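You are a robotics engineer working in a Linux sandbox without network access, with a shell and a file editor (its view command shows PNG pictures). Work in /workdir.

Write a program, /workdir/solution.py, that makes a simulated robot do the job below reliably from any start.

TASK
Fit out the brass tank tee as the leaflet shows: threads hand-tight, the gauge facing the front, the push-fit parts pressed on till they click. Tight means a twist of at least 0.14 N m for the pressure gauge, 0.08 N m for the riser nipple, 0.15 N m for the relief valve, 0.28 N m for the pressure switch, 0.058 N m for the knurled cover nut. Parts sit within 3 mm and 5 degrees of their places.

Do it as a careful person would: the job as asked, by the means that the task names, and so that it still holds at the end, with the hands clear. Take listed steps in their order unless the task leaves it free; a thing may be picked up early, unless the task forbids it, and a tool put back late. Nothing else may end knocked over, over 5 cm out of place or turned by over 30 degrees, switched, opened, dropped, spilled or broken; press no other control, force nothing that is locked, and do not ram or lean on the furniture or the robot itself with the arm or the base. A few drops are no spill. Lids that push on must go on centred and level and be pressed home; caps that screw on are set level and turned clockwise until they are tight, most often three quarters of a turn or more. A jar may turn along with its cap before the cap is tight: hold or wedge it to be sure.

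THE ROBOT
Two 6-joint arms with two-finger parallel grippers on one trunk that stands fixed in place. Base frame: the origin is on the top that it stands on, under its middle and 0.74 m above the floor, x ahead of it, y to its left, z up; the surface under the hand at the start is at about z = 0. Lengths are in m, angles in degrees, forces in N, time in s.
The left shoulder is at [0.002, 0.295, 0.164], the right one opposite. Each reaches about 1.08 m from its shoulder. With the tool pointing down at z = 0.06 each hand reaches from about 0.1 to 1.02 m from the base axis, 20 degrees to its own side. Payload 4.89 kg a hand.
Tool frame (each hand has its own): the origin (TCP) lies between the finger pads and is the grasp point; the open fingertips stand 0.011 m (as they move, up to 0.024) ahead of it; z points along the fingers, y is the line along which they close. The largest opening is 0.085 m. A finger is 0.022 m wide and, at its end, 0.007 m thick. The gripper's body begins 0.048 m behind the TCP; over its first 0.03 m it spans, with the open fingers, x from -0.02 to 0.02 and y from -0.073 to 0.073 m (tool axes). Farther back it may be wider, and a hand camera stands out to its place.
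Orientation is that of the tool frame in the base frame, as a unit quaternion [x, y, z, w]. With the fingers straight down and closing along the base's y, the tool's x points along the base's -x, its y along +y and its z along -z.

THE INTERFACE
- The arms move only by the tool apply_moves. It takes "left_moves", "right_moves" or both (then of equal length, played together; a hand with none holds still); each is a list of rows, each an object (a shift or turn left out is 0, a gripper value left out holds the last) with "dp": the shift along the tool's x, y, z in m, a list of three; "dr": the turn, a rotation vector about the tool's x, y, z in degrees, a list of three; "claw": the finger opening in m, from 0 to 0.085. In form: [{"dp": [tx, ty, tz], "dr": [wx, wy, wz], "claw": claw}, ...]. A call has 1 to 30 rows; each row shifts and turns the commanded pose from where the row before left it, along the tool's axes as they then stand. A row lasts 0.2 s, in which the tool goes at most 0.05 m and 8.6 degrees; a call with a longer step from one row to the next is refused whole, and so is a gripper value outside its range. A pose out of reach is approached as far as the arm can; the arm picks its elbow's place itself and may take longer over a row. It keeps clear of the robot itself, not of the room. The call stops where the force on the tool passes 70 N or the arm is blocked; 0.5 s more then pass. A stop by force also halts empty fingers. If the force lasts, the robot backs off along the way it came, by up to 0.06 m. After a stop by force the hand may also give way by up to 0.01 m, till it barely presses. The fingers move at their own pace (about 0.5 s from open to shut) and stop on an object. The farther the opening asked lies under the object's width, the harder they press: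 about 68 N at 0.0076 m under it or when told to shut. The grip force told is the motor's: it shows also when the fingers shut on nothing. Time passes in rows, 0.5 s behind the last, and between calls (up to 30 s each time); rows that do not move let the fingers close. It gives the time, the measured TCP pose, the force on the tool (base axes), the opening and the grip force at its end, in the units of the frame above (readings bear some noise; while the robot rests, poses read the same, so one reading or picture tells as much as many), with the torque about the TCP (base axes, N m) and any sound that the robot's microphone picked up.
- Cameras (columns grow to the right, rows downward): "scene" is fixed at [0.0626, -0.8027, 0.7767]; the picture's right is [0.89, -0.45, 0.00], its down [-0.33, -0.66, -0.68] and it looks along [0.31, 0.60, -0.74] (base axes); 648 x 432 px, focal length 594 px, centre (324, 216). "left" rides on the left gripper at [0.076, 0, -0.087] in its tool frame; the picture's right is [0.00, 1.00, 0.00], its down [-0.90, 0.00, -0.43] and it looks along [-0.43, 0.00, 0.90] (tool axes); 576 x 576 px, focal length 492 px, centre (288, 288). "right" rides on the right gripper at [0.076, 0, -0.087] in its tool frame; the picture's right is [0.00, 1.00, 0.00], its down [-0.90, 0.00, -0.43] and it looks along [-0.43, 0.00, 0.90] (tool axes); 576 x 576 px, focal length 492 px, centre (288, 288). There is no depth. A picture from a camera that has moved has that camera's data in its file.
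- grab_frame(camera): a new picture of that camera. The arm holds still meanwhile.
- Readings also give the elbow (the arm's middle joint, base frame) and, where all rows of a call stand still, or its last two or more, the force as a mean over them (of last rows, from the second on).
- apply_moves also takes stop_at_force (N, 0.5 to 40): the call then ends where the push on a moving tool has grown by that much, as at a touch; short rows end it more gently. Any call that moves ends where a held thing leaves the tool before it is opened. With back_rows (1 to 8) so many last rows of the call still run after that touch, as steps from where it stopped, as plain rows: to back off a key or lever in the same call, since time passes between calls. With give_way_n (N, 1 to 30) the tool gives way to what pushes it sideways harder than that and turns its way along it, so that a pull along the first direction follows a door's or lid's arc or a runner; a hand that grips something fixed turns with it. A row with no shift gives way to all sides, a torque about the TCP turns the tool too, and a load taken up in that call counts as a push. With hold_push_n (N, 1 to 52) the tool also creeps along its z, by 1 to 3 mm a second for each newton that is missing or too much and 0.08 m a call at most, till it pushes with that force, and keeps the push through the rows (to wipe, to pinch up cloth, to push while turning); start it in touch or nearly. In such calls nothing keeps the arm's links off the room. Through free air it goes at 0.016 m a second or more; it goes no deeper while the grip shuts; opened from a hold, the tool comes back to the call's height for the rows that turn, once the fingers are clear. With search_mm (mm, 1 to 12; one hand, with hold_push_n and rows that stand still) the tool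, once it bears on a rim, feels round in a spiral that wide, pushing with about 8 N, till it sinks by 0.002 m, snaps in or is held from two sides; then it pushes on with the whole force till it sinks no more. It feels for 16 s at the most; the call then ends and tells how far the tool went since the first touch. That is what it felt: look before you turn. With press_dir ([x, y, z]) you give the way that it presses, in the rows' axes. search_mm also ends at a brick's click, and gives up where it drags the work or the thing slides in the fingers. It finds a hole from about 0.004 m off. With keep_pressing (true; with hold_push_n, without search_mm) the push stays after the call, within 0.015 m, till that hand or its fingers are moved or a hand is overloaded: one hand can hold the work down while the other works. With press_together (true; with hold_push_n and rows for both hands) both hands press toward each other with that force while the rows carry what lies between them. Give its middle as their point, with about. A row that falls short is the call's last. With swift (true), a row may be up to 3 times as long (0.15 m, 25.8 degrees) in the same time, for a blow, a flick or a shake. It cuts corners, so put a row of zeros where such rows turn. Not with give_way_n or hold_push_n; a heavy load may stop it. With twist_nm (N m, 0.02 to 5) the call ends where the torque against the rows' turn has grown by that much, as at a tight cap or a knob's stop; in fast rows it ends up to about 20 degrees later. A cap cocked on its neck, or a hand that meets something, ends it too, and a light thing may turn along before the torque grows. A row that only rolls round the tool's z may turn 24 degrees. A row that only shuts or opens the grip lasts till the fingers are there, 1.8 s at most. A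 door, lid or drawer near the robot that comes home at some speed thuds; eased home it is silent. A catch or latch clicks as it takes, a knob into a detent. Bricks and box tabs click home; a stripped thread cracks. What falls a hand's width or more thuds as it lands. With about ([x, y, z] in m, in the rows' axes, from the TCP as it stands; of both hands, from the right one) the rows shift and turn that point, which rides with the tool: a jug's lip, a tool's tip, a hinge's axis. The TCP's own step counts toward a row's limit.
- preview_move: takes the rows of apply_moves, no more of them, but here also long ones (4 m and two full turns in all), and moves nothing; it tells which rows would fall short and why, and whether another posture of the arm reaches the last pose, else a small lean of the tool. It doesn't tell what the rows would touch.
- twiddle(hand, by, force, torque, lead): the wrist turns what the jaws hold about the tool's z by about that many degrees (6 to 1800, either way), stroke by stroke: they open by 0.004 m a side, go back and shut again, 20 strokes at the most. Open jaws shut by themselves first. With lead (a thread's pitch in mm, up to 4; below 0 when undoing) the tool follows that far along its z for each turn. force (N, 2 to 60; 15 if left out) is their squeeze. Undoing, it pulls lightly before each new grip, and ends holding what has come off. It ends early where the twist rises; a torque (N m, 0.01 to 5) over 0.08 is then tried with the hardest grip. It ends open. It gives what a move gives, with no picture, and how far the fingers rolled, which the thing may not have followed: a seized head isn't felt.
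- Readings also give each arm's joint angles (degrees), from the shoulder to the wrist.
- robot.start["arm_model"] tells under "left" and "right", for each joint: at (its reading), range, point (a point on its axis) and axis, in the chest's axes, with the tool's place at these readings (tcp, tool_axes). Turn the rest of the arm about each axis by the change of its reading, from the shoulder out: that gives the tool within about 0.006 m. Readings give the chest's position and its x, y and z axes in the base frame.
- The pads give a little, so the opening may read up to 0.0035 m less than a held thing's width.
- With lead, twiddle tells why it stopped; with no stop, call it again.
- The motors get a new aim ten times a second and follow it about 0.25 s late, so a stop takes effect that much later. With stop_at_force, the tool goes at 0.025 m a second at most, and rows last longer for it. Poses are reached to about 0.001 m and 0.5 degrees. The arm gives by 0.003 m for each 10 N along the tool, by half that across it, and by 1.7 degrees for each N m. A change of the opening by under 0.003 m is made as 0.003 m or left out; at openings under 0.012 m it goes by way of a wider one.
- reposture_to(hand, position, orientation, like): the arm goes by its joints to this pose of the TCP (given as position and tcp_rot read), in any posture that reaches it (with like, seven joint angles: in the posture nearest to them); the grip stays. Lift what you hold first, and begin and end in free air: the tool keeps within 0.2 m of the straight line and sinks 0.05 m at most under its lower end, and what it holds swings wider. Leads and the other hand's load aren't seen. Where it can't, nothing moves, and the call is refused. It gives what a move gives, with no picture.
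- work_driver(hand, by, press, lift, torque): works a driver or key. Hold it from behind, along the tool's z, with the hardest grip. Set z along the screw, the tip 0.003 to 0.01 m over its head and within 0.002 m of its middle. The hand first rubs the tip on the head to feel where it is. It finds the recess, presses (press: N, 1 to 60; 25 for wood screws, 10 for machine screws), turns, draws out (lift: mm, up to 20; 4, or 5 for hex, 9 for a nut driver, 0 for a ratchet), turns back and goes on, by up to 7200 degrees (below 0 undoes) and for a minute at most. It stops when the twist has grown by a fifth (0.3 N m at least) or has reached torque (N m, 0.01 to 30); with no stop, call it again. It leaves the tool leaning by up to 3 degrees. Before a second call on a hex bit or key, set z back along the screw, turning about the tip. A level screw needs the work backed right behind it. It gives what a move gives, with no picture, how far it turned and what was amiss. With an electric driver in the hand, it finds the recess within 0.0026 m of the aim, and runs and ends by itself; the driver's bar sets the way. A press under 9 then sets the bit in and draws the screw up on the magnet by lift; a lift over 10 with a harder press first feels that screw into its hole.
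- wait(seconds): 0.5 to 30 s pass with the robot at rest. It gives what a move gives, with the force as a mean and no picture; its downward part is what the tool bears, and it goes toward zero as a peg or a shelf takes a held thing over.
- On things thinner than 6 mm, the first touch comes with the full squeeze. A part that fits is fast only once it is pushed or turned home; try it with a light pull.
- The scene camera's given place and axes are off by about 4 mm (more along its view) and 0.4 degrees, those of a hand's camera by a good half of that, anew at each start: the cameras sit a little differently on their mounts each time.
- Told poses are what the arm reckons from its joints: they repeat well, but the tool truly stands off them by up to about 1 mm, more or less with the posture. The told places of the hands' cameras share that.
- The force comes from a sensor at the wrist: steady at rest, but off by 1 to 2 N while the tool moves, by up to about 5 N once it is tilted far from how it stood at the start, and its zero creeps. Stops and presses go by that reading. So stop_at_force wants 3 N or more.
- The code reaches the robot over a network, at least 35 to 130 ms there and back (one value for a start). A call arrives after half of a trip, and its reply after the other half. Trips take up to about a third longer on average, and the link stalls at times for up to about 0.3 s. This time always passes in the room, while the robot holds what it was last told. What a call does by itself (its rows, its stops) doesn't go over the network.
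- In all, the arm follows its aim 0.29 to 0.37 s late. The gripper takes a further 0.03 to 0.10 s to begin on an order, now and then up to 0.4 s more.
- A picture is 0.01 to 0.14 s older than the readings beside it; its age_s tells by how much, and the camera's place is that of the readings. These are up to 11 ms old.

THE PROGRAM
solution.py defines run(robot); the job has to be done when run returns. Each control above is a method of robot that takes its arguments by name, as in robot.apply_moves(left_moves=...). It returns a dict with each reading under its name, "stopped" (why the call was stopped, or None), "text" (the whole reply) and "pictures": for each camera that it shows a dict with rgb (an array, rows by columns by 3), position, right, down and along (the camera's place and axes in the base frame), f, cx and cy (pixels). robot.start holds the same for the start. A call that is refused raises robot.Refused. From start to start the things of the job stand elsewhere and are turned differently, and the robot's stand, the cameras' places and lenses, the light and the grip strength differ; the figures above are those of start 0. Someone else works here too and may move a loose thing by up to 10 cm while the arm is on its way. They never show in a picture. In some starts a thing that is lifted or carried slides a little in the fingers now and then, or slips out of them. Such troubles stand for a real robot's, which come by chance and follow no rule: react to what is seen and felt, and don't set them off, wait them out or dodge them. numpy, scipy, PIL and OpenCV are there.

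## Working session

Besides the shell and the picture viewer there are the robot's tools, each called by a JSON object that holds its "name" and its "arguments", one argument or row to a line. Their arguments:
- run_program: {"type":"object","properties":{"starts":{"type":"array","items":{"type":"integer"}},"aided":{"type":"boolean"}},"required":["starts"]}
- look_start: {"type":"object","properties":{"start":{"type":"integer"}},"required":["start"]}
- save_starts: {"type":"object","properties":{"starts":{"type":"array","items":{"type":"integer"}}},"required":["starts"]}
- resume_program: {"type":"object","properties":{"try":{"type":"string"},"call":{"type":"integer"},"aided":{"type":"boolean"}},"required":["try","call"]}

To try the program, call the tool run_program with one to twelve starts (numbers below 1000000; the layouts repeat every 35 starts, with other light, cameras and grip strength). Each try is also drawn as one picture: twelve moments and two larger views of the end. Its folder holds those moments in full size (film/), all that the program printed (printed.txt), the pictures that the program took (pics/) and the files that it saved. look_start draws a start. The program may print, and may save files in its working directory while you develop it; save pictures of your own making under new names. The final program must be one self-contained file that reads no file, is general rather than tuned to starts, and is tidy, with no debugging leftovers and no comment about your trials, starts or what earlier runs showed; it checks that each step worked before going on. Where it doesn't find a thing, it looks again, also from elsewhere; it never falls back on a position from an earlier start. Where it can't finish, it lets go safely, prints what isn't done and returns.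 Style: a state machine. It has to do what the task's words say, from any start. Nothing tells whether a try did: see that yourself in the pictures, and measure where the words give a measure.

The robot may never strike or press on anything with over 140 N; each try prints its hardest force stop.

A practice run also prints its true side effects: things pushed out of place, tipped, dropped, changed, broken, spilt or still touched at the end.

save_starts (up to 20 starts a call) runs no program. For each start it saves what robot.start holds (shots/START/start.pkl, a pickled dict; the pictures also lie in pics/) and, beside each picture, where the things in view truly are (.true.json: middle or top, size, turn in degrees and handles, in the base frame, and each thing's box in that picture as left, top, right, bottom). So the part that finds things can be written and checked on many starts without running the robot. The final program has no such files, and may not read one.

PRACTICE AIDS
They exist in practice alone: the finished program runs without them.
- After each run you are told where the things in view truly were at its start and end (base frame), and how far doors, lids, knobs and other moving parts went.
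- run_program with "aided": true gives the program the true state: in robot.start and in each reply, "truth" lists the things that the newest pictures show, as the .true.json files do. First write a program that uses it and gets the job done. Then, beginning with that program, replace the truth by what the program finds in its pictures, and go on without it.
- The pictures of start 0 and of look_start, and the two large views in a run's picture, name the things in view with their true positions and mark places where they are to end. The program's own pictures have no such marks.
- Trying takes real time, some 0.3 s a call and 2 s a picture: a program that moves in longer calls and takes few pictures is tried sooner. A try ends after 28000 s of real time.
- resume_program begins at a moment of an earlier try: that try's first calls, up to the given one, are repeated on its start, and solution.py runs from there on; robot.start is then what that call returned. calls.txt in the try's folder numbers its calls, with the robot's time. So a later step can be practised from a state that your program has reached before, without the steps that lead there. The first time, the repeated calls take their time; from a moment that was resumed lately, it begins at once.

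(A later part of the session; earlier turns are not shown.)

View /workdir/runs/002_start1/pics/000_scene.png

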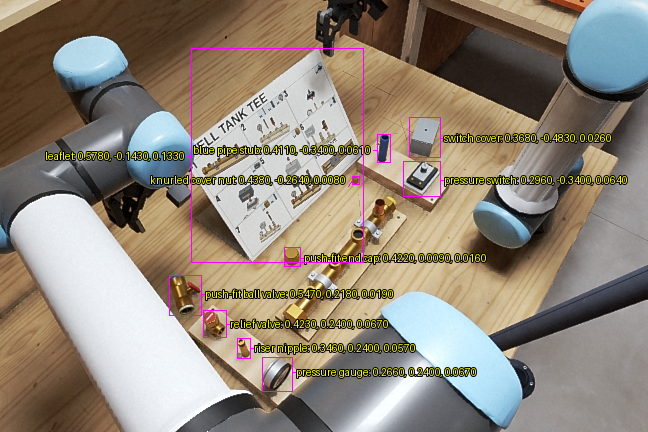

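```bash
cd /workdir; mkdir -p dev viz; cat > dev/tab.py <<'E'
import json,pickle,numpy as np
from PIL import Image, ImageDraw
T={}
for s in range(35):
    d={}
    for c in ['scene','left','right']:
        for t in json.load(open(f'shots/{s}/pics/000_{c}.true.json'))['things']:
            d[t['name']]=t
    T[s]=d
names=sorted({n for d in T.values() for n in d})
for n in names:
    print(n)
    for s in range(35):
        t=T[s].get(n)
        print('  ',s, None if t is None else (t['centre'],t['size'],t['yaw'],t['tilt'],t['foot_top_z']))
for s in range(35):
    p=pickle.load(open(f'shots/{s}/start.pkl','rb'))
    print(s,p['pictures']['scene']['position'],p['pictures']['scene']['f'],p['pictures']['left']['f'],p['left_position'],p['right_position'],p['chest position'])
for k in range(4):
    W=Image.new('RGB',(648*3,432*3))
    for i in range(9):
        s=k*9+i
        if s>34: break
        im=Image.fromarray(pickle.load(open(f'shots/{s}/start.pkl','rb'))['pictures']['scene']['rgb'])
        ImageDraw.Draw(im).text((5,5),str(s),fill=(255,0,0),font_size=24)
        W.paste(im,(648*(i%3),432*(i//3)))
    W.save(f'viz/m{k}.png')
E
python3 dev/tab.py
```

```text
blue pipe stub
   0 ([0.411, -0.49, 0.061], [0.022, 0.022, 0.11], -90.0, 0, [0.006, 0.116])
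   1 ([0.411, -0.34, 0.061], [0.022, 0.022, 0.11], -90.0, 0, [0.006, 0.116])
   2 ([0.361, -0.39, 0.061], [0.022, 0.022, 0.11], -90.0, 0, [0.006, 0.116])
   3 ([0.361, -0.39, 0.061], [0.022, 0.022, 0.11], -90.0, 0, [0.006, 0.116])
   4 ([0.411, -0.44, 0.061], [0.022, 0.022, 0.11], -90.0, 0, [0.006, 0.116])
   5 ([0.361, -0.49, 0.061], [0.022, 0.022, 0.11], -90.0, 0, [0.006, 0.116])
   6 ([0.411, -0.49, 0.061], [0.022, 0.022, 0.11], -90.0, 0, [0.006, 0.116])
   7 ([0.411, -0.34, 0.061], [0.022, 0.022, 0.11], -90.0, 0, [0.006, 0.116])
   8 ([0.361, -0.39, 0.061], [0.022, 0.022, 0.11], -90.0, 0, [0.006, 0.116])
   9 ([0.411, -0.39, 0.061], [0.022, 0.022, 0.11], -90.0, 0, [0.006, 0.116])
   10 ([0.411, -0.44, 0.061], [0.022, 0.022, 0.11], -90.0, 0, [0.006, 0.116])
   11 ([0.411, -0.34, 0.061], [0.022, 0.022, 0.11], -90.0, 0, [0.006, 0.116])
   12 ([0.411, -0.39, 0.061], [0.022, 0.022, 0.11], -90.0, 0, [0.006, 0.116])
   13 ([0.411, -0.44, 0.061], [0.022, 0.022, 0.11], -90.0, 0, [0.006, 0.116])
   14 ([0.361, -0.49, 0.061], [0.022, 0.022, 0.11], -90.0, 0, [0.006, 0.116])
   15 ([0.411, -0.34, 0.061], [0.022, 0.022, 0.11], -90.0, 0, [0.006, 0.116])
   16 ([0.411, -0.44, 0.061], [0.022, 0.022, 0.11], -90.0, 0, [0.006, 0.116])
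   17 ([0.411, -0.34, 0.061], [0.022, 0.022, 0.11], -90.0, 0, [0.006, 0.116])
   18 ([0.361, -0.49, 0.061], [0.022, 0.022, 0.11], -90.0, 0, [0.006, 0.116])
   19 ([0.411, -0.44, 0.061], [0.022, 0.022, 0.11], -90.0, 0, [0.006, 0.116])
   20 ([0.361, -0.39, 0.061], [0.022, 0.022, 0.11], -90.0, 0, [0.006, 0.116])
   21 ([0.411, -0.34, 0.061], [0.022, 0.022, 0.11], -90.0, 0, [0.006, 0.116])
   22 ([0.411, -0.34, 0.061], [0.022, 0.022, 0.11], -90.0, 0, [0.006, 0.116])
   23 ([0.411, -0.39, 0.061], [0.022, 0.022, 0.11], -90.0, 0, [0.006, 0.116])
   24 ([0.411, -0.44, 0.061], [0.022, 0.022, 0.11], -90.0, 0, [0.006, 0.116])
   25 ([0.411, -0.34, 0.061], [0.022, 0.022, 0.11], -90.0, 0, [0.006, 0.116])
   26 ([0.361, -0.39, 0.061], [0.022, 0.022, 0.11], -90.0, 0, [0.006, 0.116])
   27 ([0.411, -0.49, 0.061], [0.022, 0.022, 0.11], -90.0, 0, [0.006, 0.116])
   28 ([0.361, -0.39, 0.061], [0.022, 0.022, 0.11], -90.0, 0, [0.006, 0.116])
   29 ([0.411, -0.44, 0.061], [0.022, 0.022, 0.11], -90.0, 0, [0.006, 0.116])
   30 ([0.361, -0.39, 0.061], [0.022, 0.022, 0.11], -90.0, 0, [0.006, 0.116])
   31 ([0.361, -0.39, 0.061], [0.022, 0.022, 0.11], -90.0, 0, [0.006, 0.116])
   32 ([0.411, -0.44, 0.061], [0.022, 0.022, 0.11], -90.0, 0, [0.006, 0.116])
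   33 ([0.411, -0.34, 0.061], [0.022, 0.022, 0.11], -90.0, 0, [0.006, 0.116])
   34 ([0.411, -0.34, 0.061], [0.022, 0.022, 0.11], -90.0, 0, [0.006, 0.116])
knurled cover nut
   0 ([0.497, -0.492, 0.008], [0.016, 0.016, 0.016], -83.0, 0, [0.0, 0.016])
   1 ([0.438, -0.264, 0.008], [0.016, 0.016, 0.016], -61.0, 0, [0.0, 0.016])
   2 ([0.34, -0.52, 0.008], [0.016, 0.016, 0.016], 102.0, 0, [0.0, 0.016])
   3 ([0.294, -0.568, 0.008], [0.016, 0.016, 0.016], -20.0, 0, [0.0, 0.016])
   4 None
   5 ([0.038, -0.538, 0.008], [0.016, 0.016, 0.016], -178.0, 0, [0.0, 0.016])
   6 None
   7 None
   8 ([0.237, -0.466, 0.008], [0.016, 0.016, 0.016], -122.0, 0, [0.0, 0.016])
   9 ([0.188, -0.314, 0.008], [0.016, 0.016, 0.016], -122.0, 0, [0.0, 0.016])
   10 None
   11 None
   12 ([0.477, -0.299, 0.008], [0.016, 0.016, 0.016], 82.0, 0, [0.0, 0.016])
   13 ([0.21, -0.288, 0.008], [0.016, 0.016, 0.016], 160.0, 0, [0.0, 0.016])
   14 ([0.382, -0.575, 0.008], [0.016, 0.016, 0.016], 179.0, 0, [0.0, 0.016])
   15 ([0.444, -0.509, 0.008], [0.016, 0.016, 0.016], -23.0, 0, [0.0, 0.016])
   16 ([0.404, -0.29, 0.008], [0.016, 0.016, 0.016], -137.0, 0, [0.0, 0.016])
   17 None
   18 None
   19 ([0.421, -0.242, 0.008], [0.016, 0.016, 0.016], -71.0, 0, [0.0, 0.016])
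   20 ([0.175, -0.301, 0.008], [0.016, 0.016, 0.016], -82.0, 0, [0.0, 0.016])
   21 ([0.458, -0.242, 0.008], [0.016, 0.016, 0.016], -111.0, 0, [0.0, 0.016])
   22 None
   23 ([0.198, -0.224, 0.008], [0.016, 0.016, 0.016], -54.0, 0, [0.0, 0.016])
   24 ([0.182, -0.309, 0.008], [0.016, 0.016, 0.016], 16.0, 0, [0.0, 0.016])
   25 ([0.171, -0.406, 0.008], [0.016, 0.016, 0.016], 101.0, 0, [0.0, 0.016])
   26 ([0.361, -0.498, 0.008], [0.016, 0.016, 0.016], 113.0, 0, [0.0, 0.016])
   27 None
   28 None
   29 ([0.466, -0.587, 0.008], [0.016, 0.016, 0.016], 0.0, 0, [0.0, 0.016])
   30 None
   31 ([0.374, -0.307, 0.008], [0.016, 0.016, 0.016], 22.0, 0, [0.0, 0.016])
   32 ([0.404, -0.227, 0.008], [0.016, 0.016, 0.016], 121.0, 0, [0.0, 0.016])
   33 ([0.216, -0.427, 0.008], [0.016, 0.016, 0.016], 97.0, 0, [0.0, 0.016])
   34 ([0.22, -0.179, 0.008], [0.016, 0.016, 0.016], 20.0, 0, [0.0, 0.016])
leaflet
   0 ([0.635, -0.249, 0.133], [0.42, 0.193, 0.265], -95.0, 0, [0.0, 0.265])
   1 ([0.578, -0.143, 0.133], [0.42, 0.193, 0.265], -92.0, 0, [0.0, 0.265])
   2 ([0.601, -0.069, 0.133], [0.42, 0.193, 0.265], -74.0, 0, [0.0, 0.265])
   3 ([0.571, -0.216, 0.133], [0.42, 0.193, 0.265], -72.0, 0, [0.0, 0.265])
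   4 ([0.521, -0.123, 0.133], [0.42, 0.193, 0.265], -86.0, 0, [0.0, 0.265])
   5 ([0.499, -0.219, 0.133], [0.42, 0.193, 0.265], -99.0, 0, [0.0, 0.265])
   6 ([0.563, -0.196, 0.133], [0.42, 0.193, 0.265], -110.0, 0, [0.0, 0.265])
   7 ([0.602, -0.134, 0.133], [0.42, 0.193, 0.265], -84.0, 0, [0.0, 0.265])
   8 ([0.569, -0.19, 0.133], [0.42, 0.193, 0.265], -85.0, 0, [0.0, 0.265])
   9 ([0.572, -0.094, 0.133], [0.42, 0.193, 0.265], -94.0, 0, [0.0, 0.265])
   10 ([0.55, -0.135, 0.133], [0.42, 0.193, 0.265], -94.0, 0, [0.0, 0.265])
   11 ([0.642, -0.016, 0.133], [0.42, 0.193, 0.265], -97.0, 0, [0.0, 0.265])
   12 ([0.645, -0.114, 0.133], [0.42, 0.193, 0.265], -77.0, 0, [0.0, 0.265])
   13 ([0.563, -0.145, 0.133], [0.42, 0.193, 0.265], -71.0, 0, [0.0, 0.265])
   14 ([0.575, -0.293, 0.133], [0.42, 0.193, 0.265], -90.0, 0, [0.0, 0.265])
   15 ([0.631, -0.121, 0.133], [0.42, 0.193, 0.265], -92.0, 0, [0.0, 0.265])
   16 ([0.595, -0.264, 0.133], [0.42, 0.193, 0.265], -88.0, 0, [0.0, 0.265])
   17 ([0.523, -0.043, 0.133], [0.42, 0.193, 0.265], -92.0, 0, [0.0, 0.265])
   18 ([0.577, -0.291, 0.133], [0.42, 0.193, 0.265], -87.0, 0, [0.0, 0.265])
   19 ([0.626, -0.09, 0.133], [0.42, 0.193, 0.265], -97.0, 0, [0.0, 0.265])
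   20 ([0.565, -0.191, 0.133], [0.42, 0.193, 0.265], -72.0, 0, [0.0, 0.265])
   21 ([0.616, -0.097, 0.133], [0.42, 0.193, 0.265], -96.0, 0, [0.0, 0.265])
   22 ([0.644, -0.023, 0.133], [0.42, 0.193, 0.265], -95.0, 0, [0.0, 0.265])
   23 ([0.629, -0.207, 0.133], [0.42, 0.193, 0.265], -104.0, 0, [0.0, 0.265])
   24 ([0.629, -0.186, 0.133], [0.42, 0.193, 0.265], -91.0, 0, [0.0, 0.265])
   25 ([0.575, -0.041, 0.133], [0.42, 0.193, 0.265], -103.0, 0, [0.0, 0.265])
   26 ([0.514, -0.129, 0.133], [0.42, 0.193, 0.265], -80.0, 0, [0.0, 0.265])
   27 ([0.611, -0.097, 0.133], [0.42, 0.193, 0.265], -92.0, 0, [0.0, 0.265])
   28 ([0.569, 0.012, 0.133], [0.42, 0.193, 0.265], -87.0, 0, [0.0, 0.265])
   29 ([0.608, -0.171, 0.133], [0.42, 0.193, 0.265], -87.0, 0, [0.0, 0.265])
   30 ([0.585, -0.002, 0.133], [0.42, 0.193, 0.265], -100.0, 0, [0.0, 0.265])
   31 ([0.549, -0.071, 0.133], [0.42, 0.193, 0.265], -82.0, 0, [0.0, 0.265])
   32 ([0.581, -0.154, 0.133], [0.42, 0.193, 0.265], -101.0, 0, [0.0, 0.265])
   33 ([0.632, 0.032, 0.133], [0.42, 0.193, 0.265], -94.0, 0, [0.0, 0.265])
   34 ([0.64, -0.04, 0.133], [0.42, 0.193, 0.265], -82.0, 0, [0.0, 0.265])
pressure gauge
   0 ([0.266, 0.09, 0.067], [0.054, 0.023, 0.076], -90.0, 0, [0.029, 0.105])
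   1 ([0.266, 0.24, 0.067], [0.054, 0.023, 0.076], -90.0, 0, [0.029, 0.105])
   2 ([0.217, 0.19, 0.067], [0.054, 0.023, 0.076], -90.0, 0, [0.029, 0.105])
   3 ([0.216, 0.19, 0.067], [0.054, 0.023, 0.076], -90.0, 0, [0.029, 0.105])
   4 ([0.267, 0.14, 0.067], [0.054, 0.023, 0.076], -90.0, 0, [0.029, 0.105])
   5 ([0.216, 0.09, 0.067], [0.054, 0.023, 0.076], -90.0, 0, [0.029, 0.105])
   6 ([0.266, 0.09, 0.067], [0.054, 0.023, 0.076], -90.0, 0, [0.029, 0.105])
   7 ([0.267, 0.24, 0.067], [0.054, 0.023, 0.076], -90.0, 0, [0.029, 0.105])
   8 ([0.217, 0.19, 0.067], [0.054, 0.023, 0.076], -90.0, 0, [0.029, 0.105])
   9 ([0.267, 0.19, 0.067], [0.054, 0.023, 0.076], -90.0, 0, [0.029, 0.105])
   10 ([0.266, 0.14, 0.067], [0.054, 0.023, 0.076], -90.0, 0, [0.029, 0.105])
   11 ([0.267, 0.24, 0.067], [0.054, 0.023, 0.076], -90.0, 0, [0.029, 0.105])
   12 ([0.266, 0.19, 0.067], [0.054, 0.023, 0.076], -90.0, 0, [0.029, 0.105])
   13 ([0.266, 0.14, 0.067], [0.054, 0.023, 0.076], -90.0, 0, [0.029, 0.105])
   14 ([0.216, 0.09, 0.067], [0.054, 0.023, 0.076], -90.0, 0, [0.029, 0.105])
   15 ([0.267, 0.24, 0.067], [0.054, 0.023, 0.076], -90.0, 0, [0.029, 0.105])
   16 ([0.266, 0.14, 0.067], [0.054, 0.023, 0.076], -90.0, 0, [0.029, 0.105])
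   17 ([0.267, 0.24, 0.067], [0.054, 0.023, 0.076], -90.0, 0, [0.029, 0.105])
   18 ([0.216, 0.09, 0.067], [0.054, 0.023, 0.076], -90.0, 0, [0.029, 0.105])
   19 ([0.266, 0.14, 0.067], [0.054, 0.023, 0.076], -90.0, 0, [0.029, 0.105])
   20 ([0.216, 0.19, 0.067], [0.054, 0.023, 0.076], -90.0, 0, [0.029, 0.105])
   21 ([0.267, 0.24, 0.067], [0.054, 0.023, 0.076], -90.0, 0, [0.029, 0.105])
   22 ([0.267, 0.24, 0.067], [0.054, 0.023, 0.076], -90.0, 0, [0.029, 0.105])
   23 ([0.267, 0.19, 0.067], [0.054, 0.023, 0.076], -90.0, 0, [0.029, 0.105])
   24 ([0.267, 0.14, 0.067], [0.054, 0.023, 0.076], -90.0, 0, [0.029, 0.105])
   25 ([0.267, 0.24, 0.067], [0.054, 0.023, 0.076], -90.0, 0, [0.029, 0.105])
   26 ([0.216, 0.19, 0.067], [0.054, 0.023, 0.076], -90.0, 0, [0.029, 0.105])
   27 ([0.266, 0.09, 0.067], [0.054, 0.023, 0.076], -90.0, 0, [0.029, 0.105])
   28 ([0.217, 0.19, 0.067], [0.054, 0.023, 0.076], -90.0, 0, [0.029, 0.105])
   29 ([0.266, 0.14, 0.067], [0.054, 0.023, 0.076], -90.0, 0, [0.029, 0.105])
   30 None
   31 ([0.216, 0.19, 0.067], [0.054, 0.023, 0.076], -90.0, 0, [0.029, 0.105])
   32 ([0.267, 0.14, 0.067], [0.054, 0.023, 0.076], -90.0, 0, [0.029, 0.105])
   33 ([0.267, 0.24, 0.067], [0.054, 0.023, 0.076], -90.0, 0, [0.029, 0.105])
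   34 ([0.266, 0.24, 0.067], [0.054, 0.023, 0.076], -90.0, 0, [0.029, 0.105])
pressure switch
   0 ([0.296, -0.49, 0.064], [0.086, 0.056, 0.088], -90.0, 0, [0.02, 0.108])
   1 ([0.296, -0.34, 0.064], [0.086, 0.056, 0.088], -90.0, 0, [0.02, 0.108])
   2 ([0.246, -0.39, 0.064], [0.086, 0.056, 0.088], -90.0, 0, [0.02, 0.108])
   3 ([0.246, -0.39, 0.064], [0.086, 0.056, 0.088], -90.0, 0, [0.02, 0.108])
   4 ([0.296, -0.44, 0.064], [0.086, 0.056, 0.088], -90.0, 0, [0.02, 0.108])
   5 ([0.246, -0.49, 0.064], [0.086, 0.056, 0.088], -90.0, 0, [0.02, 0.108])
   6 ([0.296, -0.49, 0.064], [0.086, 0.056, 0.088], -90.0, 0, [0.02, 0.108])
   7 ([0.296, -0.34, 0.064], [0.086, 0.056, 0.088], -90.0, 0, [0.02, 0.108])
   8 ([0.246, -0.39, 0.064], [0.086, 0.056, 0.088], -90.0, 0, [0.02, 0.108])
   9 ([0.296, -0.39, 0.064], [0.086, 0.056, 0.088], -90.0, 0, [0.02, 0.108])
   10 ([0.296, -0.44, 0.064], [0.086, 0.056, 0.088], -90.0, 0, [0.02, 0.108])
   11 ([0.296, -0.34, 0.064], [0.086, 0.056, 0.088], -90.0, 0, [0.02, 0.108])
   12 ([0.296, -0.39, 0.064], [0.086, 0.056, 0.088], -90.0, 0, [0.02, 0.108])
   13 ([0.296, -0.44, 0.064], [0.086, 0.056, 0.088], -90.0, 0, [0.02, 0.108])
   14 ([0.246, -0.49, 0.064], [0.086, 0.056, 0.088], -90.0, 0, [0.02, 0.108])
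   15 ([0.296, -0.34, 0.064], [0.086, 0.056, 0.088], -90.0, 0, [0.02, 0.108])
   16 ([0.296, -0.44, 0.064], [0.086, 0.056, 0.088], -90.0, 0, [0.02, 0.108])
   17 ([0.296, -0.34, 0.064], [0.086, 0.056, 0.088], -90.0, 0, [0.02, 0.108])
   18 ([0.246, -0.49, 0.064], [0.086, 0.056, 0.088], -90.0, 0, [0.02, 0.108])
   19 ([0.296, -0.44, 0.064], [0.086, 0.056, 0.088], -90.0, 0, [0.02, 0.108])
   20 ([0.246, -0.39, 0.064], [0.086, 0.056, 0.088], -90.0, 0, [0.02, 0.108])
   21 ([0.296, -0.34, 0.064], [0.086, 0.056, 0.088], -90.0, 0, [0.02, 0.108])
   22 ([0.296, -0.34, 0.064], [0.086, 0.056, 0.088], -90.0, 0, [0.02, 0.108])
   23 ([0.296, -0.39, 0.064], [0.086, 0.056, 0.088], -90.0, 0, [0.02, 0.108])
   24 ([0.296, -0.44, 0.064], [0.086, 0.056, 0.088], -90.0, 0, [0.02, 0.108])
   25 ([0.296, -0.34, 0.064], [0.086, 0.056, 0.088], -90.0, 0, [0.02, 0.108])
   26 ([0.246, -0.39, 0.064], [0.086, 0.056, 0.088], -90.0, 0, [0.02, 0.108])
   27 None
   28 None
   29 ([0.296, -0.44, 0.064], [0.086, 0.056, 0.088], -90.0, 0, [0.02, 0.108])
   30 ([0.246, -0.39, 0.064], [0.086, 0.056, 0.088], -90.0, 0, [0.02, 0.108])
   31 ([0.246, -0.39, 0.064], [0.086, 0.056, 0.088], -90.0, 0, [0.02, 0.108])
   32 ([0.296, -0.44, 0.064], [0.086, 0.056, 0.088], -90.0, 0, [0.02, 0.108])
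   33 ([0.296, -0.34, 0.064], [0.086, 0.056, 0.088], -90.0, 0, [0.02, 0.108])
   34 ([0.296, -0.34, 0.064], [0.086, 0.056, 0.088], -90.0, 0, [0.02, 0.108])
push-fit ball valve
   0 ([0.42, 0.299, 0.019], [0.048, 0.052, 0.082], 95.0, 90, [-0.011, 0.049])
   1 ([0.547, 0.218, 0.019], [0.048, 0.052, 0.082], -117.0, 90, [-0.011, 0.049])
   2 ([0.121, 0.037, 0.019], [0.048, 0.052, 0.082], 169.0, 90, [-0.011, 0.049])
   3 ([0.428, 0.099, 0.019], [0.048, 0.052, 0.082], 14.0, 90, [-0.011, 0.049])
   4 ([0.141, 0.256, 0.019], [0.048, 0.052, 0.082], 77.0, 90, [-0.011, 0.049])
   5 ([0.111, -0.007, 0.019], [0.048, 0.052, 0.082], -155.0, 90, [-0.011, 0.049])
   6 ([0.166, 0.06, 0.019], [0.048, 0.052, 0.082], -55.0, 90, [-0.011, 0.049])
   7 ([0.543, 0.234, 0.019], [0.048, 0.052, 0.082], -96.0, 90, [-0.011, 0.049])
   8 ([0.435, 0.234, 0.019], [0.048, 0.052, 0.082], -90.0, 90, [-0.011, 0.049])
   9 ([0.394, 0.105, 0.019], [0.048, 0.052, 0.082], -162.0, 90, [-0.011, 0.049])
   10 ([0.408, 0.329, 0.019], [0.048, 0.052, 0.082], 167.0, 90, [-0.011, 0.049])
   11 ([0.48, 0.458, 0.019], [0.048, 0.052, 0.082], 60.0, 90, [-0.011, 0.049])
   12 ([0.008, 0.176, 0.019], [0.048, 0.052, 0.082], 175.0, 90, [-0.011, 0.049])
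   13 ([0.192, 0.315, 0.019], [0.048, 0.052, 0.082], 85.0, 90, [-0.011, 0.049])
   14 ([0.345, -0.069, 0.019], [0.048, 0.052, 0.082], 170.0, 90, [-0.011, 0.049])
   15 ([0.366, 0.381, 0.019], [0.048, 0.052, 0.082], 170.0, 90, [-0.011, 0.049])
   16 ([0.453, 0.041, 0.019], [0.048, 0.052, 0.082], 49.0, 90, [-0.011, 0.049])
   17 ([0.234, 0.163, 0.019], [0.048, 0.052, 0.082], -40.0, 90, [-0.011, 0.049])
   18 ([0.194, 0.288, 0.019], [0.048, 0.052, 0.082], 68.0, 90, [-0.011, 0.049])
   19 ([0.169, 0.025, 0.019], [0.048, 0.052, 0.082], -165.0, 90, [-0.011, 0.049])
   20 None
   21 ([0.572, 0.314, 0.019], [0.048, 0.052, 0.082], -37.0, 90, [-0.011, 0.049])
   22 ([0.39, 0.084, 0.019], [0.048, 0.052, 0.082], 148.0, 90, [-0.011, 0.049])
   23 ([0.485, 0.28, 0.019], [0.048, 0.052, 0.082], -38.0, 90, [-0.011, 0.049])
   24 ([0.12, 0.17, 0.019], [0.048, 0.052, 0.082], 147.0, 90, [-0.011, 0.049])
   25 ([0.363, 0.51, 0.019], [0.048, 0.052, 0.082], 75.0, 90, [-0.011, 0.049])
   26 ([0.492, 0.329, 0.019], [0.048, 0.052, 0.082], -25.0, 90, [-0.011, 0.049])
   27 ([0.419, 0.319, 0.019], [0.048, 0.052, 0.082], 23.0, 90, [-0.011, 0.049])
   28 ([0.334, 0.28, 0.019], [0.048, 0.052, 0.082], -11.0, 90, [-0.011, 0.049])
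   29 ([0.48, 0.003, 0.023], [0.048, 0.052, 0.082], 15.0, 90, [-0.012, 0.058])
   30 ([-0.011, 0.149, 0.019], [0.048, 0.052, 0.082], 148.0, 90, [-0.011, 0.049])
   31 ([0.372, 0.278, 0.019], [0.048, 0.052, 0.082], -22.0, 90, [-0.011, 0.049])
   32 None
   33 ([0.346, 0.454, 0.019], [0.048, 0.052, 0.082], 95.0, 90, [-0.011, 0.049])
   34 ([0.466, 0.032, 0.019], [0.048, 0.052, 0.082], -23.0, 90, [-0.011, 0.049])
push-fit end cap
   0 None
   1 ([0.422, 0.009, 0.016], [0.034, 0.032, 0.031], 33.0, 0, [0.0, 0.031])
   2 ([0.291, 0.308, 0.016], [0.034, 0.032, 0.031], -51.0, 0, [0.0, 0.031])
   3 ([0.274, 0.302, 0.016], [0.034, 0.032, 0.031], -54.0, 0, [0.0, 0.031])
   4 ([0.09, -0.083, 0.016], [0.034, 0.032, 0.031], 59.0, 0, [0.0, 0.031])
   5 ([0.34, 0.173, 0.016], [0.034, 0.032, 0.031], 136.0, 0, [0.0, 0.031])
   6 ([0.343, 0.226, 0.016], [0.034, 0.032, 0.031], 112.0, 0, [0.0, 0.031])
   7 ([0.55, 0.16, 0.016], [0.034, 0.032, 0.031], -118.0, 0, [0.0, 0.031])
   8 ([0.327, 0.309, 0.016], [0.034, 0.032, 0.031], 97.0, 0, [0.0, 0.031])
   9 ([0.093, 0.015, 0.016], [0.034, 0.032, 0.031], 22.0, 0, [0.0, 0.031])
   10 ([0.21, -0.151, 0.016], [0.034, 0.032, 0.031], 120.0, 0, [0.0, 0.031])
   11 ([0.202, 0.045, 0.016], [0.034, 0.032, 0.031], 14.0, 0, [0.0, 0.031])
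   12 ([0.194, 0.114, 0.016], [0.034, 0.032, 0.031], 170.0, 0, [0.0, 0.031])
   13 None
   14 ([0.168, -0.182, 0.016], [0.034, 0.032, 0.031], -165.0, 0, [0.0, 0.031])
   15 ([0.21, 0.145, 0.016], [0.034, 0.032, 0.031], 46.0, 0, [0.0, 0.031])
   16 ([0.218, 0.229, 0.016], [0.034, 0.032, 0.031], -20.0, 0, [0.0, 0.031])
   17 ([0.486, 0.37, 0.016], [0.034, 0.032, 0.031], 47.0, 0, [0.0, 0.031])
   18 ([0.31, 0.175, 0.016], [0.034, 0.032, 0.031], 57.0, 0, [0.0, 0.031])
   19 ([0.158, 0.188, 0.016], [0.034, 0.032, 0.031], 144.0, 0, [0.0, 0.031])
   20 None
   21 ([0.572, 0.201, 0.016], [0.034, 0.032, 0.031], -176.0, 0, [0.0, 0.031])
   22 ([0.426, 0.132, 0.016], [0.034, 0.032, 0.031], -17.0, 0, [0.0, 0.031])
   23 None
   24 ([0.43, -0.126, 0.016], [0.034, 0.032, 0.031], -39.0, 0, [0.0, 0.031])
   25 ([0.127, 0.173, 0.016], [0.034, 0.032, 0.031], -130.0, 0, [0.0, 0.031])
   26 ([0.454, 0.275, 0.016], [0.034, 0.032, 0.031], 1.0, 0, [0.0, 0.031])
   27 ([0.18, 0.005, 0.016], [0.034, 0.032, 0.031], 109.0, 0, [0.0, 0.031])
   28 ([0.383, 0.288, 0.016], [0.034, 0.032, 0.031], 10.0, 0, [0.0, 0.031])
   29 ([0.414, 0.074, 0.016], [0.034, 0.032, 0.031], 81.0, 0, [0.0, 0.031])
   30 ([0.394, 0.1, 0.016], [0.034, 0.032, 0.031], -9.0, 0, [0.0, 0.031])
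   31 ([0.155, -0.079, 0.016], [0.034, 0.032, 0.031], 71.0, 0, [0.0, 0.031])
   32 ([0.539, 0.138, 0.016], [0.034, 0.032, 0.031], 157.0, 0, [0.0, 0.031])
   33 ([0.119, 0.092, 0.016], [0.034, 0.032, 0.031], 151.0, 0, [0.0, 0.031])
   34 None
relief valve
   0 ([0.423, 0.09, 0.067], [0.027, 0.037, 0.075], -90.0, 0, [0.029, 0.104])
   1 ([0.423, 0.24, 0.067], [0.027, 0.037, 0.075], -90.0, 0, [0.029, 0.104])
   2 ([0.373, 0.19, 0.067], [0.027, 0.037, 0.075], -90.0, 0, [0.029, 0.104])
   3 ([0.373, 0.19, 0.067], [0.027, 0.037, 0.075], -90.0, 0, [0.029, 0.104])
   4 ([0.423, 0.14, 0.067], [0.027, 0.037, 0.075], -90.0, 0, [0.029, 0.104])
   5 ([0.373, 0.09, 0.067], [0.027, 0.037, 0.075], -90.0, 0, [0.029, 0.104])
   6 ([0.423, 0.09, 0.067], [0.027, 0.037, 0.075], -90.0, 0, [0.029, 0.104])
   7 ([0.423, 0.24, 0.067], [0.027, 0.037, 0.075], -90.0, 0, [0.029, 0.104])
   8 ([0.373, 0.19, 0.067], [0.027, 0.037, 0.075], -90.0, 0, [0.029, 0.104])
   9 ([0.423, 0.19, 0.067], [0.027, 0.037, 0.075], -90.0, 0, [0.029, 0.104])
   10 ([0.423, 0.14, 0.067], [0.027, 0.037, 0.075], -90.0, 0, [0.029, 0.104])
   11 ([0.423, 0.24, 0.067], [0.027, 0.037, 0.075], -90.0, 0, [0.029, 0.104])
   12 ([0.423, 0.19, 0.067], [0.027, 0.037, 0.075], -90.0, 0, [0.029, 0.104])
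   13 ([0.423, 0.14, 0.067], [0.027, 0.037, 0.075], -90.0, 0, [0.029, 0.104])
   14 ([0.373, 0.09, 0.067], [0.027, 0.037, 0.075], -90.0, 0, [0.029, 0.104])
   15 ([0.423, 0.24, 0.067], [0.027, 0.037, 0.075], -90.0, 0, [0.029, 0.104])
   16 ([0.423, 0.14, 0.067], [0.027, 0.037, 0.075], -90.0, 0, [0.029, 0.104])
   17 ([0.423, 0.24, 0.067], [0.027, 0.037, 0.075], -90.0, 0, [0.029, 0.104])
   18 ([0.373, 0.09, 0.067], [0.027, 0.037, 0.075], -90.0, 0, [0.029, 0.104])
   19 ([0.423, 0.14, 0.067], [0.027, 0.037, 0.075], -90.0, 0, [0.029, 0.104])
   20 ([0.373, 0.19, 0.067], [0.027, 0.037, 0.075], -90.0, 0, [0.029, 0.104])
   21 ([0.423, 0.24, 0.067], [0.027, 0.037, 0.075], -90.0, 0, [0.029, 0.104])
   22 ([0.423, 0.24, 0.067], [0.027, 0.037, 0.075], -90.0, 0, [0.029, 0.104])
   23 ([0.423, 0.19, 0.067], [0.027, 0.037, 0.075], -90.0, 0, [0.029, 0.104])
   24 ([0.423, 0.14, 0.067], [0.027, 0.037, 0.075], -90.0, 0, [0.029, 0.104])
   25 ([0.423, 0.24, 0.067], [0.027, 0.037, 0.075], -90.0, 0, [0.029, 0.104])
   26 ([0.373, 0.19, 0.067], [0.027, 0.037, 0.075], -90.0, 0, [0.029, 0.104])
   27 ([0.423, 0.09, 0.067], [0.027, 0.037, 0.075], -90.0, 0, [0.029, 0.104])
   28 ([0.373, 0.19, 0.067], [0.027, 0.037, 0.075], -90.0, 0, [0.029, 0.104])
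   29 ([0.423, 0.14, 0.067], [0.027, 0.037, 0.075], -90.0, 0, [0.029, 0.104])
   30 ([0.373, 0.19, 0.067], [0.027, 0.037, 0.075], -90.0, 0, [0.029, 0.104])
   31 ([0.373, 0.19, 0.067], [0.027, 0.037, 0.075], -90.0, 0, [0.029, 0.104])
   32 ([0.423, 0.14, 0.067], [0.027, 0.037, 0.075], -90.0, 0, [0.029, 0.104])
   33 ([0.423, 0.24, 0.067], [0.027, 0.037, 0.075], -90.0, 0, [0.029, 0.104])
   34 ([0.423, 0.24, 0.067], [0.027, 0.037, 0.075], -90.0, 0, [0.029, 0.104])
riser nipple
   0 ([0.346, 0.09, 0.057], [0.014, 0.014, 0.102], -90.0, 0, [0.006, 0.108])
   1 ([0.346, 0.24, 0.057], [0.014, 0.014, 0.102], -90.0, 0, [0.006, 0.108])
   2 ([0.296, 0.19, 0.057], [0.014, 0.014, 0.102], -90.0, 0, [0.006, 0.108])
   3 ([0.296, 0.19, 0.057], [0.014, 0.014, 0.102], -90.0, 0, [0.006, 0.108])
   4 ([0.346, 0.14, 0.057], [0.014, 0.014, 0.102], -90.0, 0, [0.006, 0.108])
   5 ([0.296, 0.09, 0.057], [0.014, 0.014, 0.102], -90.0, 0, [0.006, 0.108])
   6 ([0.346, 0.09, 0.057], [0.014, 0.014, 0.102], -90.0, 0, [0.006, 0.108])
   7 ([0.346, 0.24, 0.057], [0.014, 0.014, 0.102], -90.0, 0, [0.006, 0.108])
   8 ([0.296, 0.19, 0.057], [0.014, 0.014, 0.102], -90.0, 0, [0.006, 0.108])
   9 ([0.346, 0.19, 0.057], [0.014, 0.014, 0.102], -90.0, 0, [0.006, 0.108])
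   10 ([0.346, 0.14, 0.057], [0.014, 0.014, 0.102], -90.0, 0, [0.006, 0.108])
   11 ([0.346, 0.24, 0.057], [0.014, 0.014, 0.102], -90.0, 0, [0.006, 0.108])
   12 ([0.346, 0.19, 0.057], [0.014, 0.014, 0.102], -90.0, 0, [0.006, 0.108])
   13 ([0.346, 0.14, 0.057], [0.014, 0.014, 0.102], -90.0, 0, [0.006, 0.108])
   14 ([0.296, 0.09, 0.057], [0.014, 0.014, 0.102], -90.0, 0, [0.006, 0.108])
   15 ([0.346, 0.24, 0.057], [0.014, 0.014, 0.102], -90.0, 0, [0.006, 0.108])
   16 ([0.346, 0.14, 0.057], [0.014, 0.014, 0.102], -90.0, 0, [0.006, 0.108])
   17 ([0.346, 0.24, 0.057], [0.014, 0.014, 0.102], -90.0, 0, [0.006, 0.108])
   18 ([0.296, 0.09, 0.057], [0.014, 0.014, 0.102], -90.0, 0, [0.006, 0.108])
   19 ([0.346, 0.14, 0.057], [0.014, 0.014, 0.102], -90.0, 0, [0.006, 0.108])
   20 ([0.296, 0.19, 0.057], [0.014, 0.014, 0.102], -90.0, 0, [0.006, 0.108])
   21 ([0.346, 0.24, 0.057], [0.014, 0.014, 0.102], -90.0, 0, [0.006, 0.108])
   22 ([0.346, 0.24, 0.057], [0.014, 0.014, 0.102], -90.0, 0, [0.006, 0.108])
   23 ([0.346, 0.19, 0.057], [0.014, 0.014, 0.102], -90.0, 0, [0.006, 0.108])
   24 ([0.346, 0.14, 0.057], [0.014, 0.014, 0.102], -90.0, 0, [0.006, 0.108])
   25 ([0.346, 0.24, 0.057], [0.014, 0.014, 0.102], -90.0, 0, [0.006, 0.108])
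   26 ([0.296, 0.19, 0.057], [0.014, 0.014, 0.102], -90.0, 0, [0.006, 0.108])
   27 ([0.346, 0.09, 0.057], [0.014, 0.014, 0.102], -90.0, 0, [0.006, 0.108])
   28 ([0.296, 0.19, 0.057], [0.014, 0.014, 0.102], -90.0, 0, [0.006, 0.108])
   29 ([0.346, 0.14, 0.057], [0.014, 0.014, 0.102], -90.0, 0, [0.006, 0.108])
   30 ([0.296, 0.19, 0.057], [0.014, 0.014, 0.102], -90.0, 0, [0.006, 0.108])
   31 ([0.296, 0.19, 0.057], [0.014, 0.014, 0.102], -90.0, 0, [0.006, 0.108])
   32 ([0.346, 0.14, 0.057], [0.014, 0.014, 0.102], -90.0, 0, [0.006, 0.108])
   33 ([0.346, 0.24, 0.057], [0.014, 0.014, 0.102], -90.0, 0, [0.006, 0.108])
   34 ([0.346, 0.24, 0.057], [0.014, 0.014, 0.102], -90.0, 0, [0.006, 0.108])
switch cover
   0 ([0.445, -0.39, 0.026], [0.086, 0.056, 0.052], 22.0, 0, [0.0, 0.052])
   1 ([0.368, -0.483, 0.026], [0.086, 0.056, 0.052], -74.0, 0, [0.0, 0.052])
   2 None
   3 ([0.364, -0.559, 0.026], [0.086, 0.056, 0.052], 104.0, 0, [0.0, 0.052])
   4 ([0.182, -0.363, 0.026], [0.086, 0.056, 0.052], 130.0, 0, [0.0, 0.052])
   5 ([0.504, -0.587, 0.026], [0.086, 0.056, 0.052], 156.0, 0, [0.0, 0.052])
   6 None
   7 ([0.41, -0.52, 0.026], [0.086, 0.056, 0.052], -149.0, 0, [0.0, 0.052])
   8 ([0.389, -0.226, 0.026], [0.086, 0.056, 0.052], 63.0, 0, [0.0, 0.052])
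   9 ([0.489, -0.531, 0.026], [0.086, 0.056, 0.052], -117.0, 0, [0.0, 0.052])
   10 ([0.246, -0.589, 0.026], [0.086, 0.056, 0.052], 145.0, 0, [0.0, 0.052])
   11 ([0.532, -0.475, 0.026], [0.086, 0.056, 0.052], 4.0, 0, [0.0, 0.052])
   12 ([0.544, -0.428, 0.026], [0.086, 0.056, 0.052], -162.0, 0, [0.0, 0.052])
   13 ([0.434, -0.549, 0.026], [0.086, 0.056, 0.052], -174.0, 0, [0.0, 0.052])
   14 ([0.14, -0.632, 0.026], [0.086, 0.056, 0.052], -166.0, 0, [0.0, 0.052])
   15 ([0.523, -0.41, 0.026], [0.086, 0.056, 0.052], -126.0, 0, [0.0, 0.052])
   16 ([0.418, -0.625, 0.026], [0.086, 0.056, 0.052], 49.0, 0, [0.0, 0.052])
   17 ([0.2, -0.301, 0.026], [0.086, 0.056, 0.052], 92.0, 0, [0.0, 0.052])
   18 ([0.381, -0.318, 0.026], [0.086, 0.056, 0.052], -110.0, 0, [0.0, 0.052])
   19 ([0.296, -0.58, 0.026], [0.086, 0.056, 0.052], -139.0, 0, [0.0, 0.052])
   20 ([0.372, -0.519, 0.026], [0.086, 0.056, 0.052], 28.0, 0, [0.0, 0.052])
   21 ([0.143, -0.212, 0.026], [0.086, 0.056, 0.052], 72.0, 0, [0.0, 0.052])
   22 ([0.199, -0.168, 0.026], [0.086, 0.056, 0.052], -84.0, 0, [0.0, 0.052])
   23 ([0.112, -0.243, 0.026], [0.086, 0.056, 0.052], -61.0, 0, [0.0, 0.052])
   24 ([0.232, -0.566, 0.026], [0.086, 0.056, 0.052], 14.0, 0, [0.0, 0.052])
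   25 ([0.462, -0.506, 0.026], [0.086, 0.056, 0.052], 7.0, 0, [0.0, 0.052])
   26 None
   27 ([0.325, -0.667, 0.026], [0.086, 0.056, 0.052], -114.0, 0, [0.0, 0.052])
   28 ([0.002, -0.28, 0.026], [0.086, 0.056, 0.052], 166.0, 0, [0.0, 0.052])
   29 ([0.414, -0.311, 0.026], [0.086, 0.056, 0.052], 68.0, 0, [0.0, 0.052])
   30 ([0.229, -0.571, 0.026], [0.086, 0.056, 0.052], -97.0, 0, [0.0, 0.052])
   31 ([0.358, -0.576, 0.026], [0.086, 0.056, 0.052], 119.0, 0, [0.0, 0.052])
   32 ([0.177, -0.192, 0.026], [0.086, 0.056, 0.052], -5.0, 0, [0.0, 0.052])
   33 ([0.101, -0.171, 0.026], [0.086, 0.056, 0.052], 178.0, 0, [0.0, 0.052])
   34 ([0.454, -0.454, 0.026], [0.086, 0.056, 0.052], 38.0, 0, [0.0, 0.052])
0 [ 0.0626 -0.8027  0.7767] 593.5 492.0 [0.5594, 0.0436, 0.3683] [0.4202, -0.4525, 0.3787] [-0.0001, -0.0003, 0.164]
1 [0.0424 0.3844 0.9495] 474.8 492.0 [0.5272, 0.1915, 0.3197] [0.542, -0.3316, 0.3337] [0.0, 0.0, 0.1641]
2 [ 0.1323 -0.8765  0.7428] 507.3 492.0 [0.5366, 0.1652, 0.3729] [0.5707, -0.251, 0.3049] [-0.0001, 0.0001, 0.1639]
3 [-0.106 -0.016  0.837] 325.5 492.0 [0.4628, 0.106, 0.3709] [0.1792, -0.6269, 0.3913] [-0.0001, -0.0001, 0.164]
4 [-0.1015 -0.0238  0.8426] 289.2 492.0 [0.3869, -0.0332, 0.3549] [0.2231, -0.9467, 0.2719] [-0.0, -0.0, 0.164]
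5 [-0.4427 -1.1001  0.9503] 593.5 492.0 [0.3872, -0.0305, 0.3476] [0.4496, -0.4697, 0.3688] [-0.0, 0.0002, 0.1639]
6 [0.0884 0.6545 0.6184] 544.3 492.0 [0.5607, -0.015, 0.3107] [0.358, -0.8983, 0.3213] [-0.0, -0.0001, 0.164]
7 [ 0.0338 -0.0345  1.0933] 491.5 492.0 [0.6487, 0.252, 0.2881] [0.4924, -0.269, 0.3048] [-0.0, -0.0001, 0.164]
8 [ 0.0432 -1.1967  0.6917] 593.5 492.0 [0.5086, 0.2376, 0.3876] [0.5554, -0.2475, 0.3615] [0.0001, -0.0, 0.1639]
9 [0.1374 0.6891 0.5001] 573.9 492.0 [0.5618, -0.0137, 0.3502] [0.5572, -0.429, 0.2927] [0.0001, 0.0001, 0.1642]
10 [-0.3889 -0.939   0.747 ] 503.2 492.0 [0.5592, -0.0438, 0.3038] [0.3876, -0.8766, 0.3101] [0.0, -0.0001, 0.1641]
11 [0.0606 0.0358 1.2   ] 580.0 492.0 [0.6174, 0.1837, 0.2842] [0.4883, -0.2762, 0.3823] [-0.0001, -0.0, 0.164]
12 [ 0.024  -0.897   0.7901] 551.6 492.0 [0.5576, 0.0632, 0.3429] [0.5819, -0.3497, 0.2917] [0.0, -0.0001, 0.1639]
13 [ 0.2588 -0.9799  0.7033] 571.9 492.0 [0.5612, 0.003, 0.3087] [0.4389, -0.4016, 0.3205] [0.0001, 0.0001, 0.1639]
14 [ 0.0351 -0.2842  1.1266] 408.3 492.0 [0.5612, -0.0089, 0.3279] [0.4199, -0.4522, 0.2874] [-0.0, -0.0001, 0.164]
15 [-0.0425 -0.7915  0.7349] 593.5 492.0 [0.5314, 0.18, 0.2905] [0.4896, -0.2724, 0.3135] [0.0001, -0.0001, 0.1638]
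16 [-0.0382 -1.2155  0.6085] 593.5 492.0 [0.3883, -0.0117, 0.3751] [0.4013, -0.8674, 0.3543] [-0.0001, 0.0, 0.164]
17 [-0.0335  0.1189  1.1117] 423.7 492.0 [0.5476, 0.2802, 0.2955] [0.6149, -0.2727, 0.342] [-0.0001, 0.0002, 0.1639]
18 [-0.1798 -0.0215  1.4325] 575.6 492.0 [0.467, 0.0846, 0.3645] [0.4831, -0.403, 0.3851] [-0.0001, 0.0001, 0.1639]
19 [9.6300e-02 7.0000e-04 1.0886e+00] 395.4 492.0 [0.5611, -0.0123, 0.358] [0.418, -0.461, 0.3843] [-0.0001, -0.0001, 0.164]
20 [-0.0389 -0.9407  0.7361] 591.9 492.0 [0.3885, -0.0148, 0.3445] [0.4178, -0.4486, 0.288] [0.0001, 0.0001, 0.1639]
21 [-0.0456 -0.8002  0.6824] 593.5 492.0 [0.6159, 0.3719, 0.3189] [0.5352, -0.1696, 0.3454] [-0.0, -0.0001, 0.1642]
22 [0.0957 0.6731 0.6452] 549.0 492.0 [0.5134, 0.2262, 0.3672] [0.6747, -0.3443, 0.2943] [0.0, 0.0001, 0.164]
23 [0.1019 0.7154 0.6937] 593.2 492.0 [0.5158, 0.2209, 0.3726] [0.5001, -0.2548, 0.2879] [-0.0001, -0.0002, 0.164]
24 [0.07   0.0808 1.1226] 444.5 492.0 [0.3878, -0.0021, 0.3682] [0.3147, -0.7835, 0.3687] [-0.0001, -0.0, 0.1641]
25 [-0.0198  0.1     1.2107] 566.2 492.0 [0.5108, 0.2323, 0.3152] [0.5277, -0.192, 0.3051] [-0.0, 0.0, 0.1639]
26 [-0.0704 -0.9323  0.6022] 487.3 492.0 [0.4885, 0.2761, 0.388] [0.5503, -0.1085, 0.304] [0.0, -0.0001, 0.1641]
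27 [-0.0973 -0.0171  0.8443] 249.1 492.0 [0.3886, -0.0229, 0.3538] [0.2217, -0.9149, 0.3131] [0.0, 0.0001, 0.1639]
28 [-0.0968 -0.0248  0.8472] 288.4 492.0 [0.569, 0.1814, 0.2927] [0.4113, -0.6166, 0.3924] [0.0001, -0.0, 0.1639]
29 [ 0.0561 -1.0466  0.4313] 554.4 492.0 [0.5599, 0.0354, 0.3077] [0.5936, -0.5296, 0.2932] [0.0001, -0.0, 0.164]
30 [0.0472 0.1792 1.0909] 328.5 492.0 [0.5609, 0.0122, 0.3677] [0.475, -0.5465, 0.2926] [-0.0001, -0.0, 0.164]
31 [-0.0781 -0.1591  1.1026] 564.7 492.0 [0.5611, -0.0064, 0.3076] [0.4918, -0.4269, 0.3827] [0.0, 0.0001, 0.1642]
32 [-0.0616 -0.8133  0.6522] 580.8 492.0 [0.466, 0.0902, 0.3937] [0.5602, -0.3638, 0.2927] [-0.0001, 0.0001, 0.1639]
33 [ 0.0414 -0.057   1.1389] 376.1 492.0 [0.5177, 0.295, 0.3638] [0.463, -0.1067, 0.3689] [-0.0001, -0.0001, 0.164]
34 [ 0.0621 -0.9721  0.399 ] 591.6 492.0 [0.5457, 0.13, 0.3376] [0.5063, -0.4122, 0.3125] [-0.0002, 0.0, 0.1642]
```

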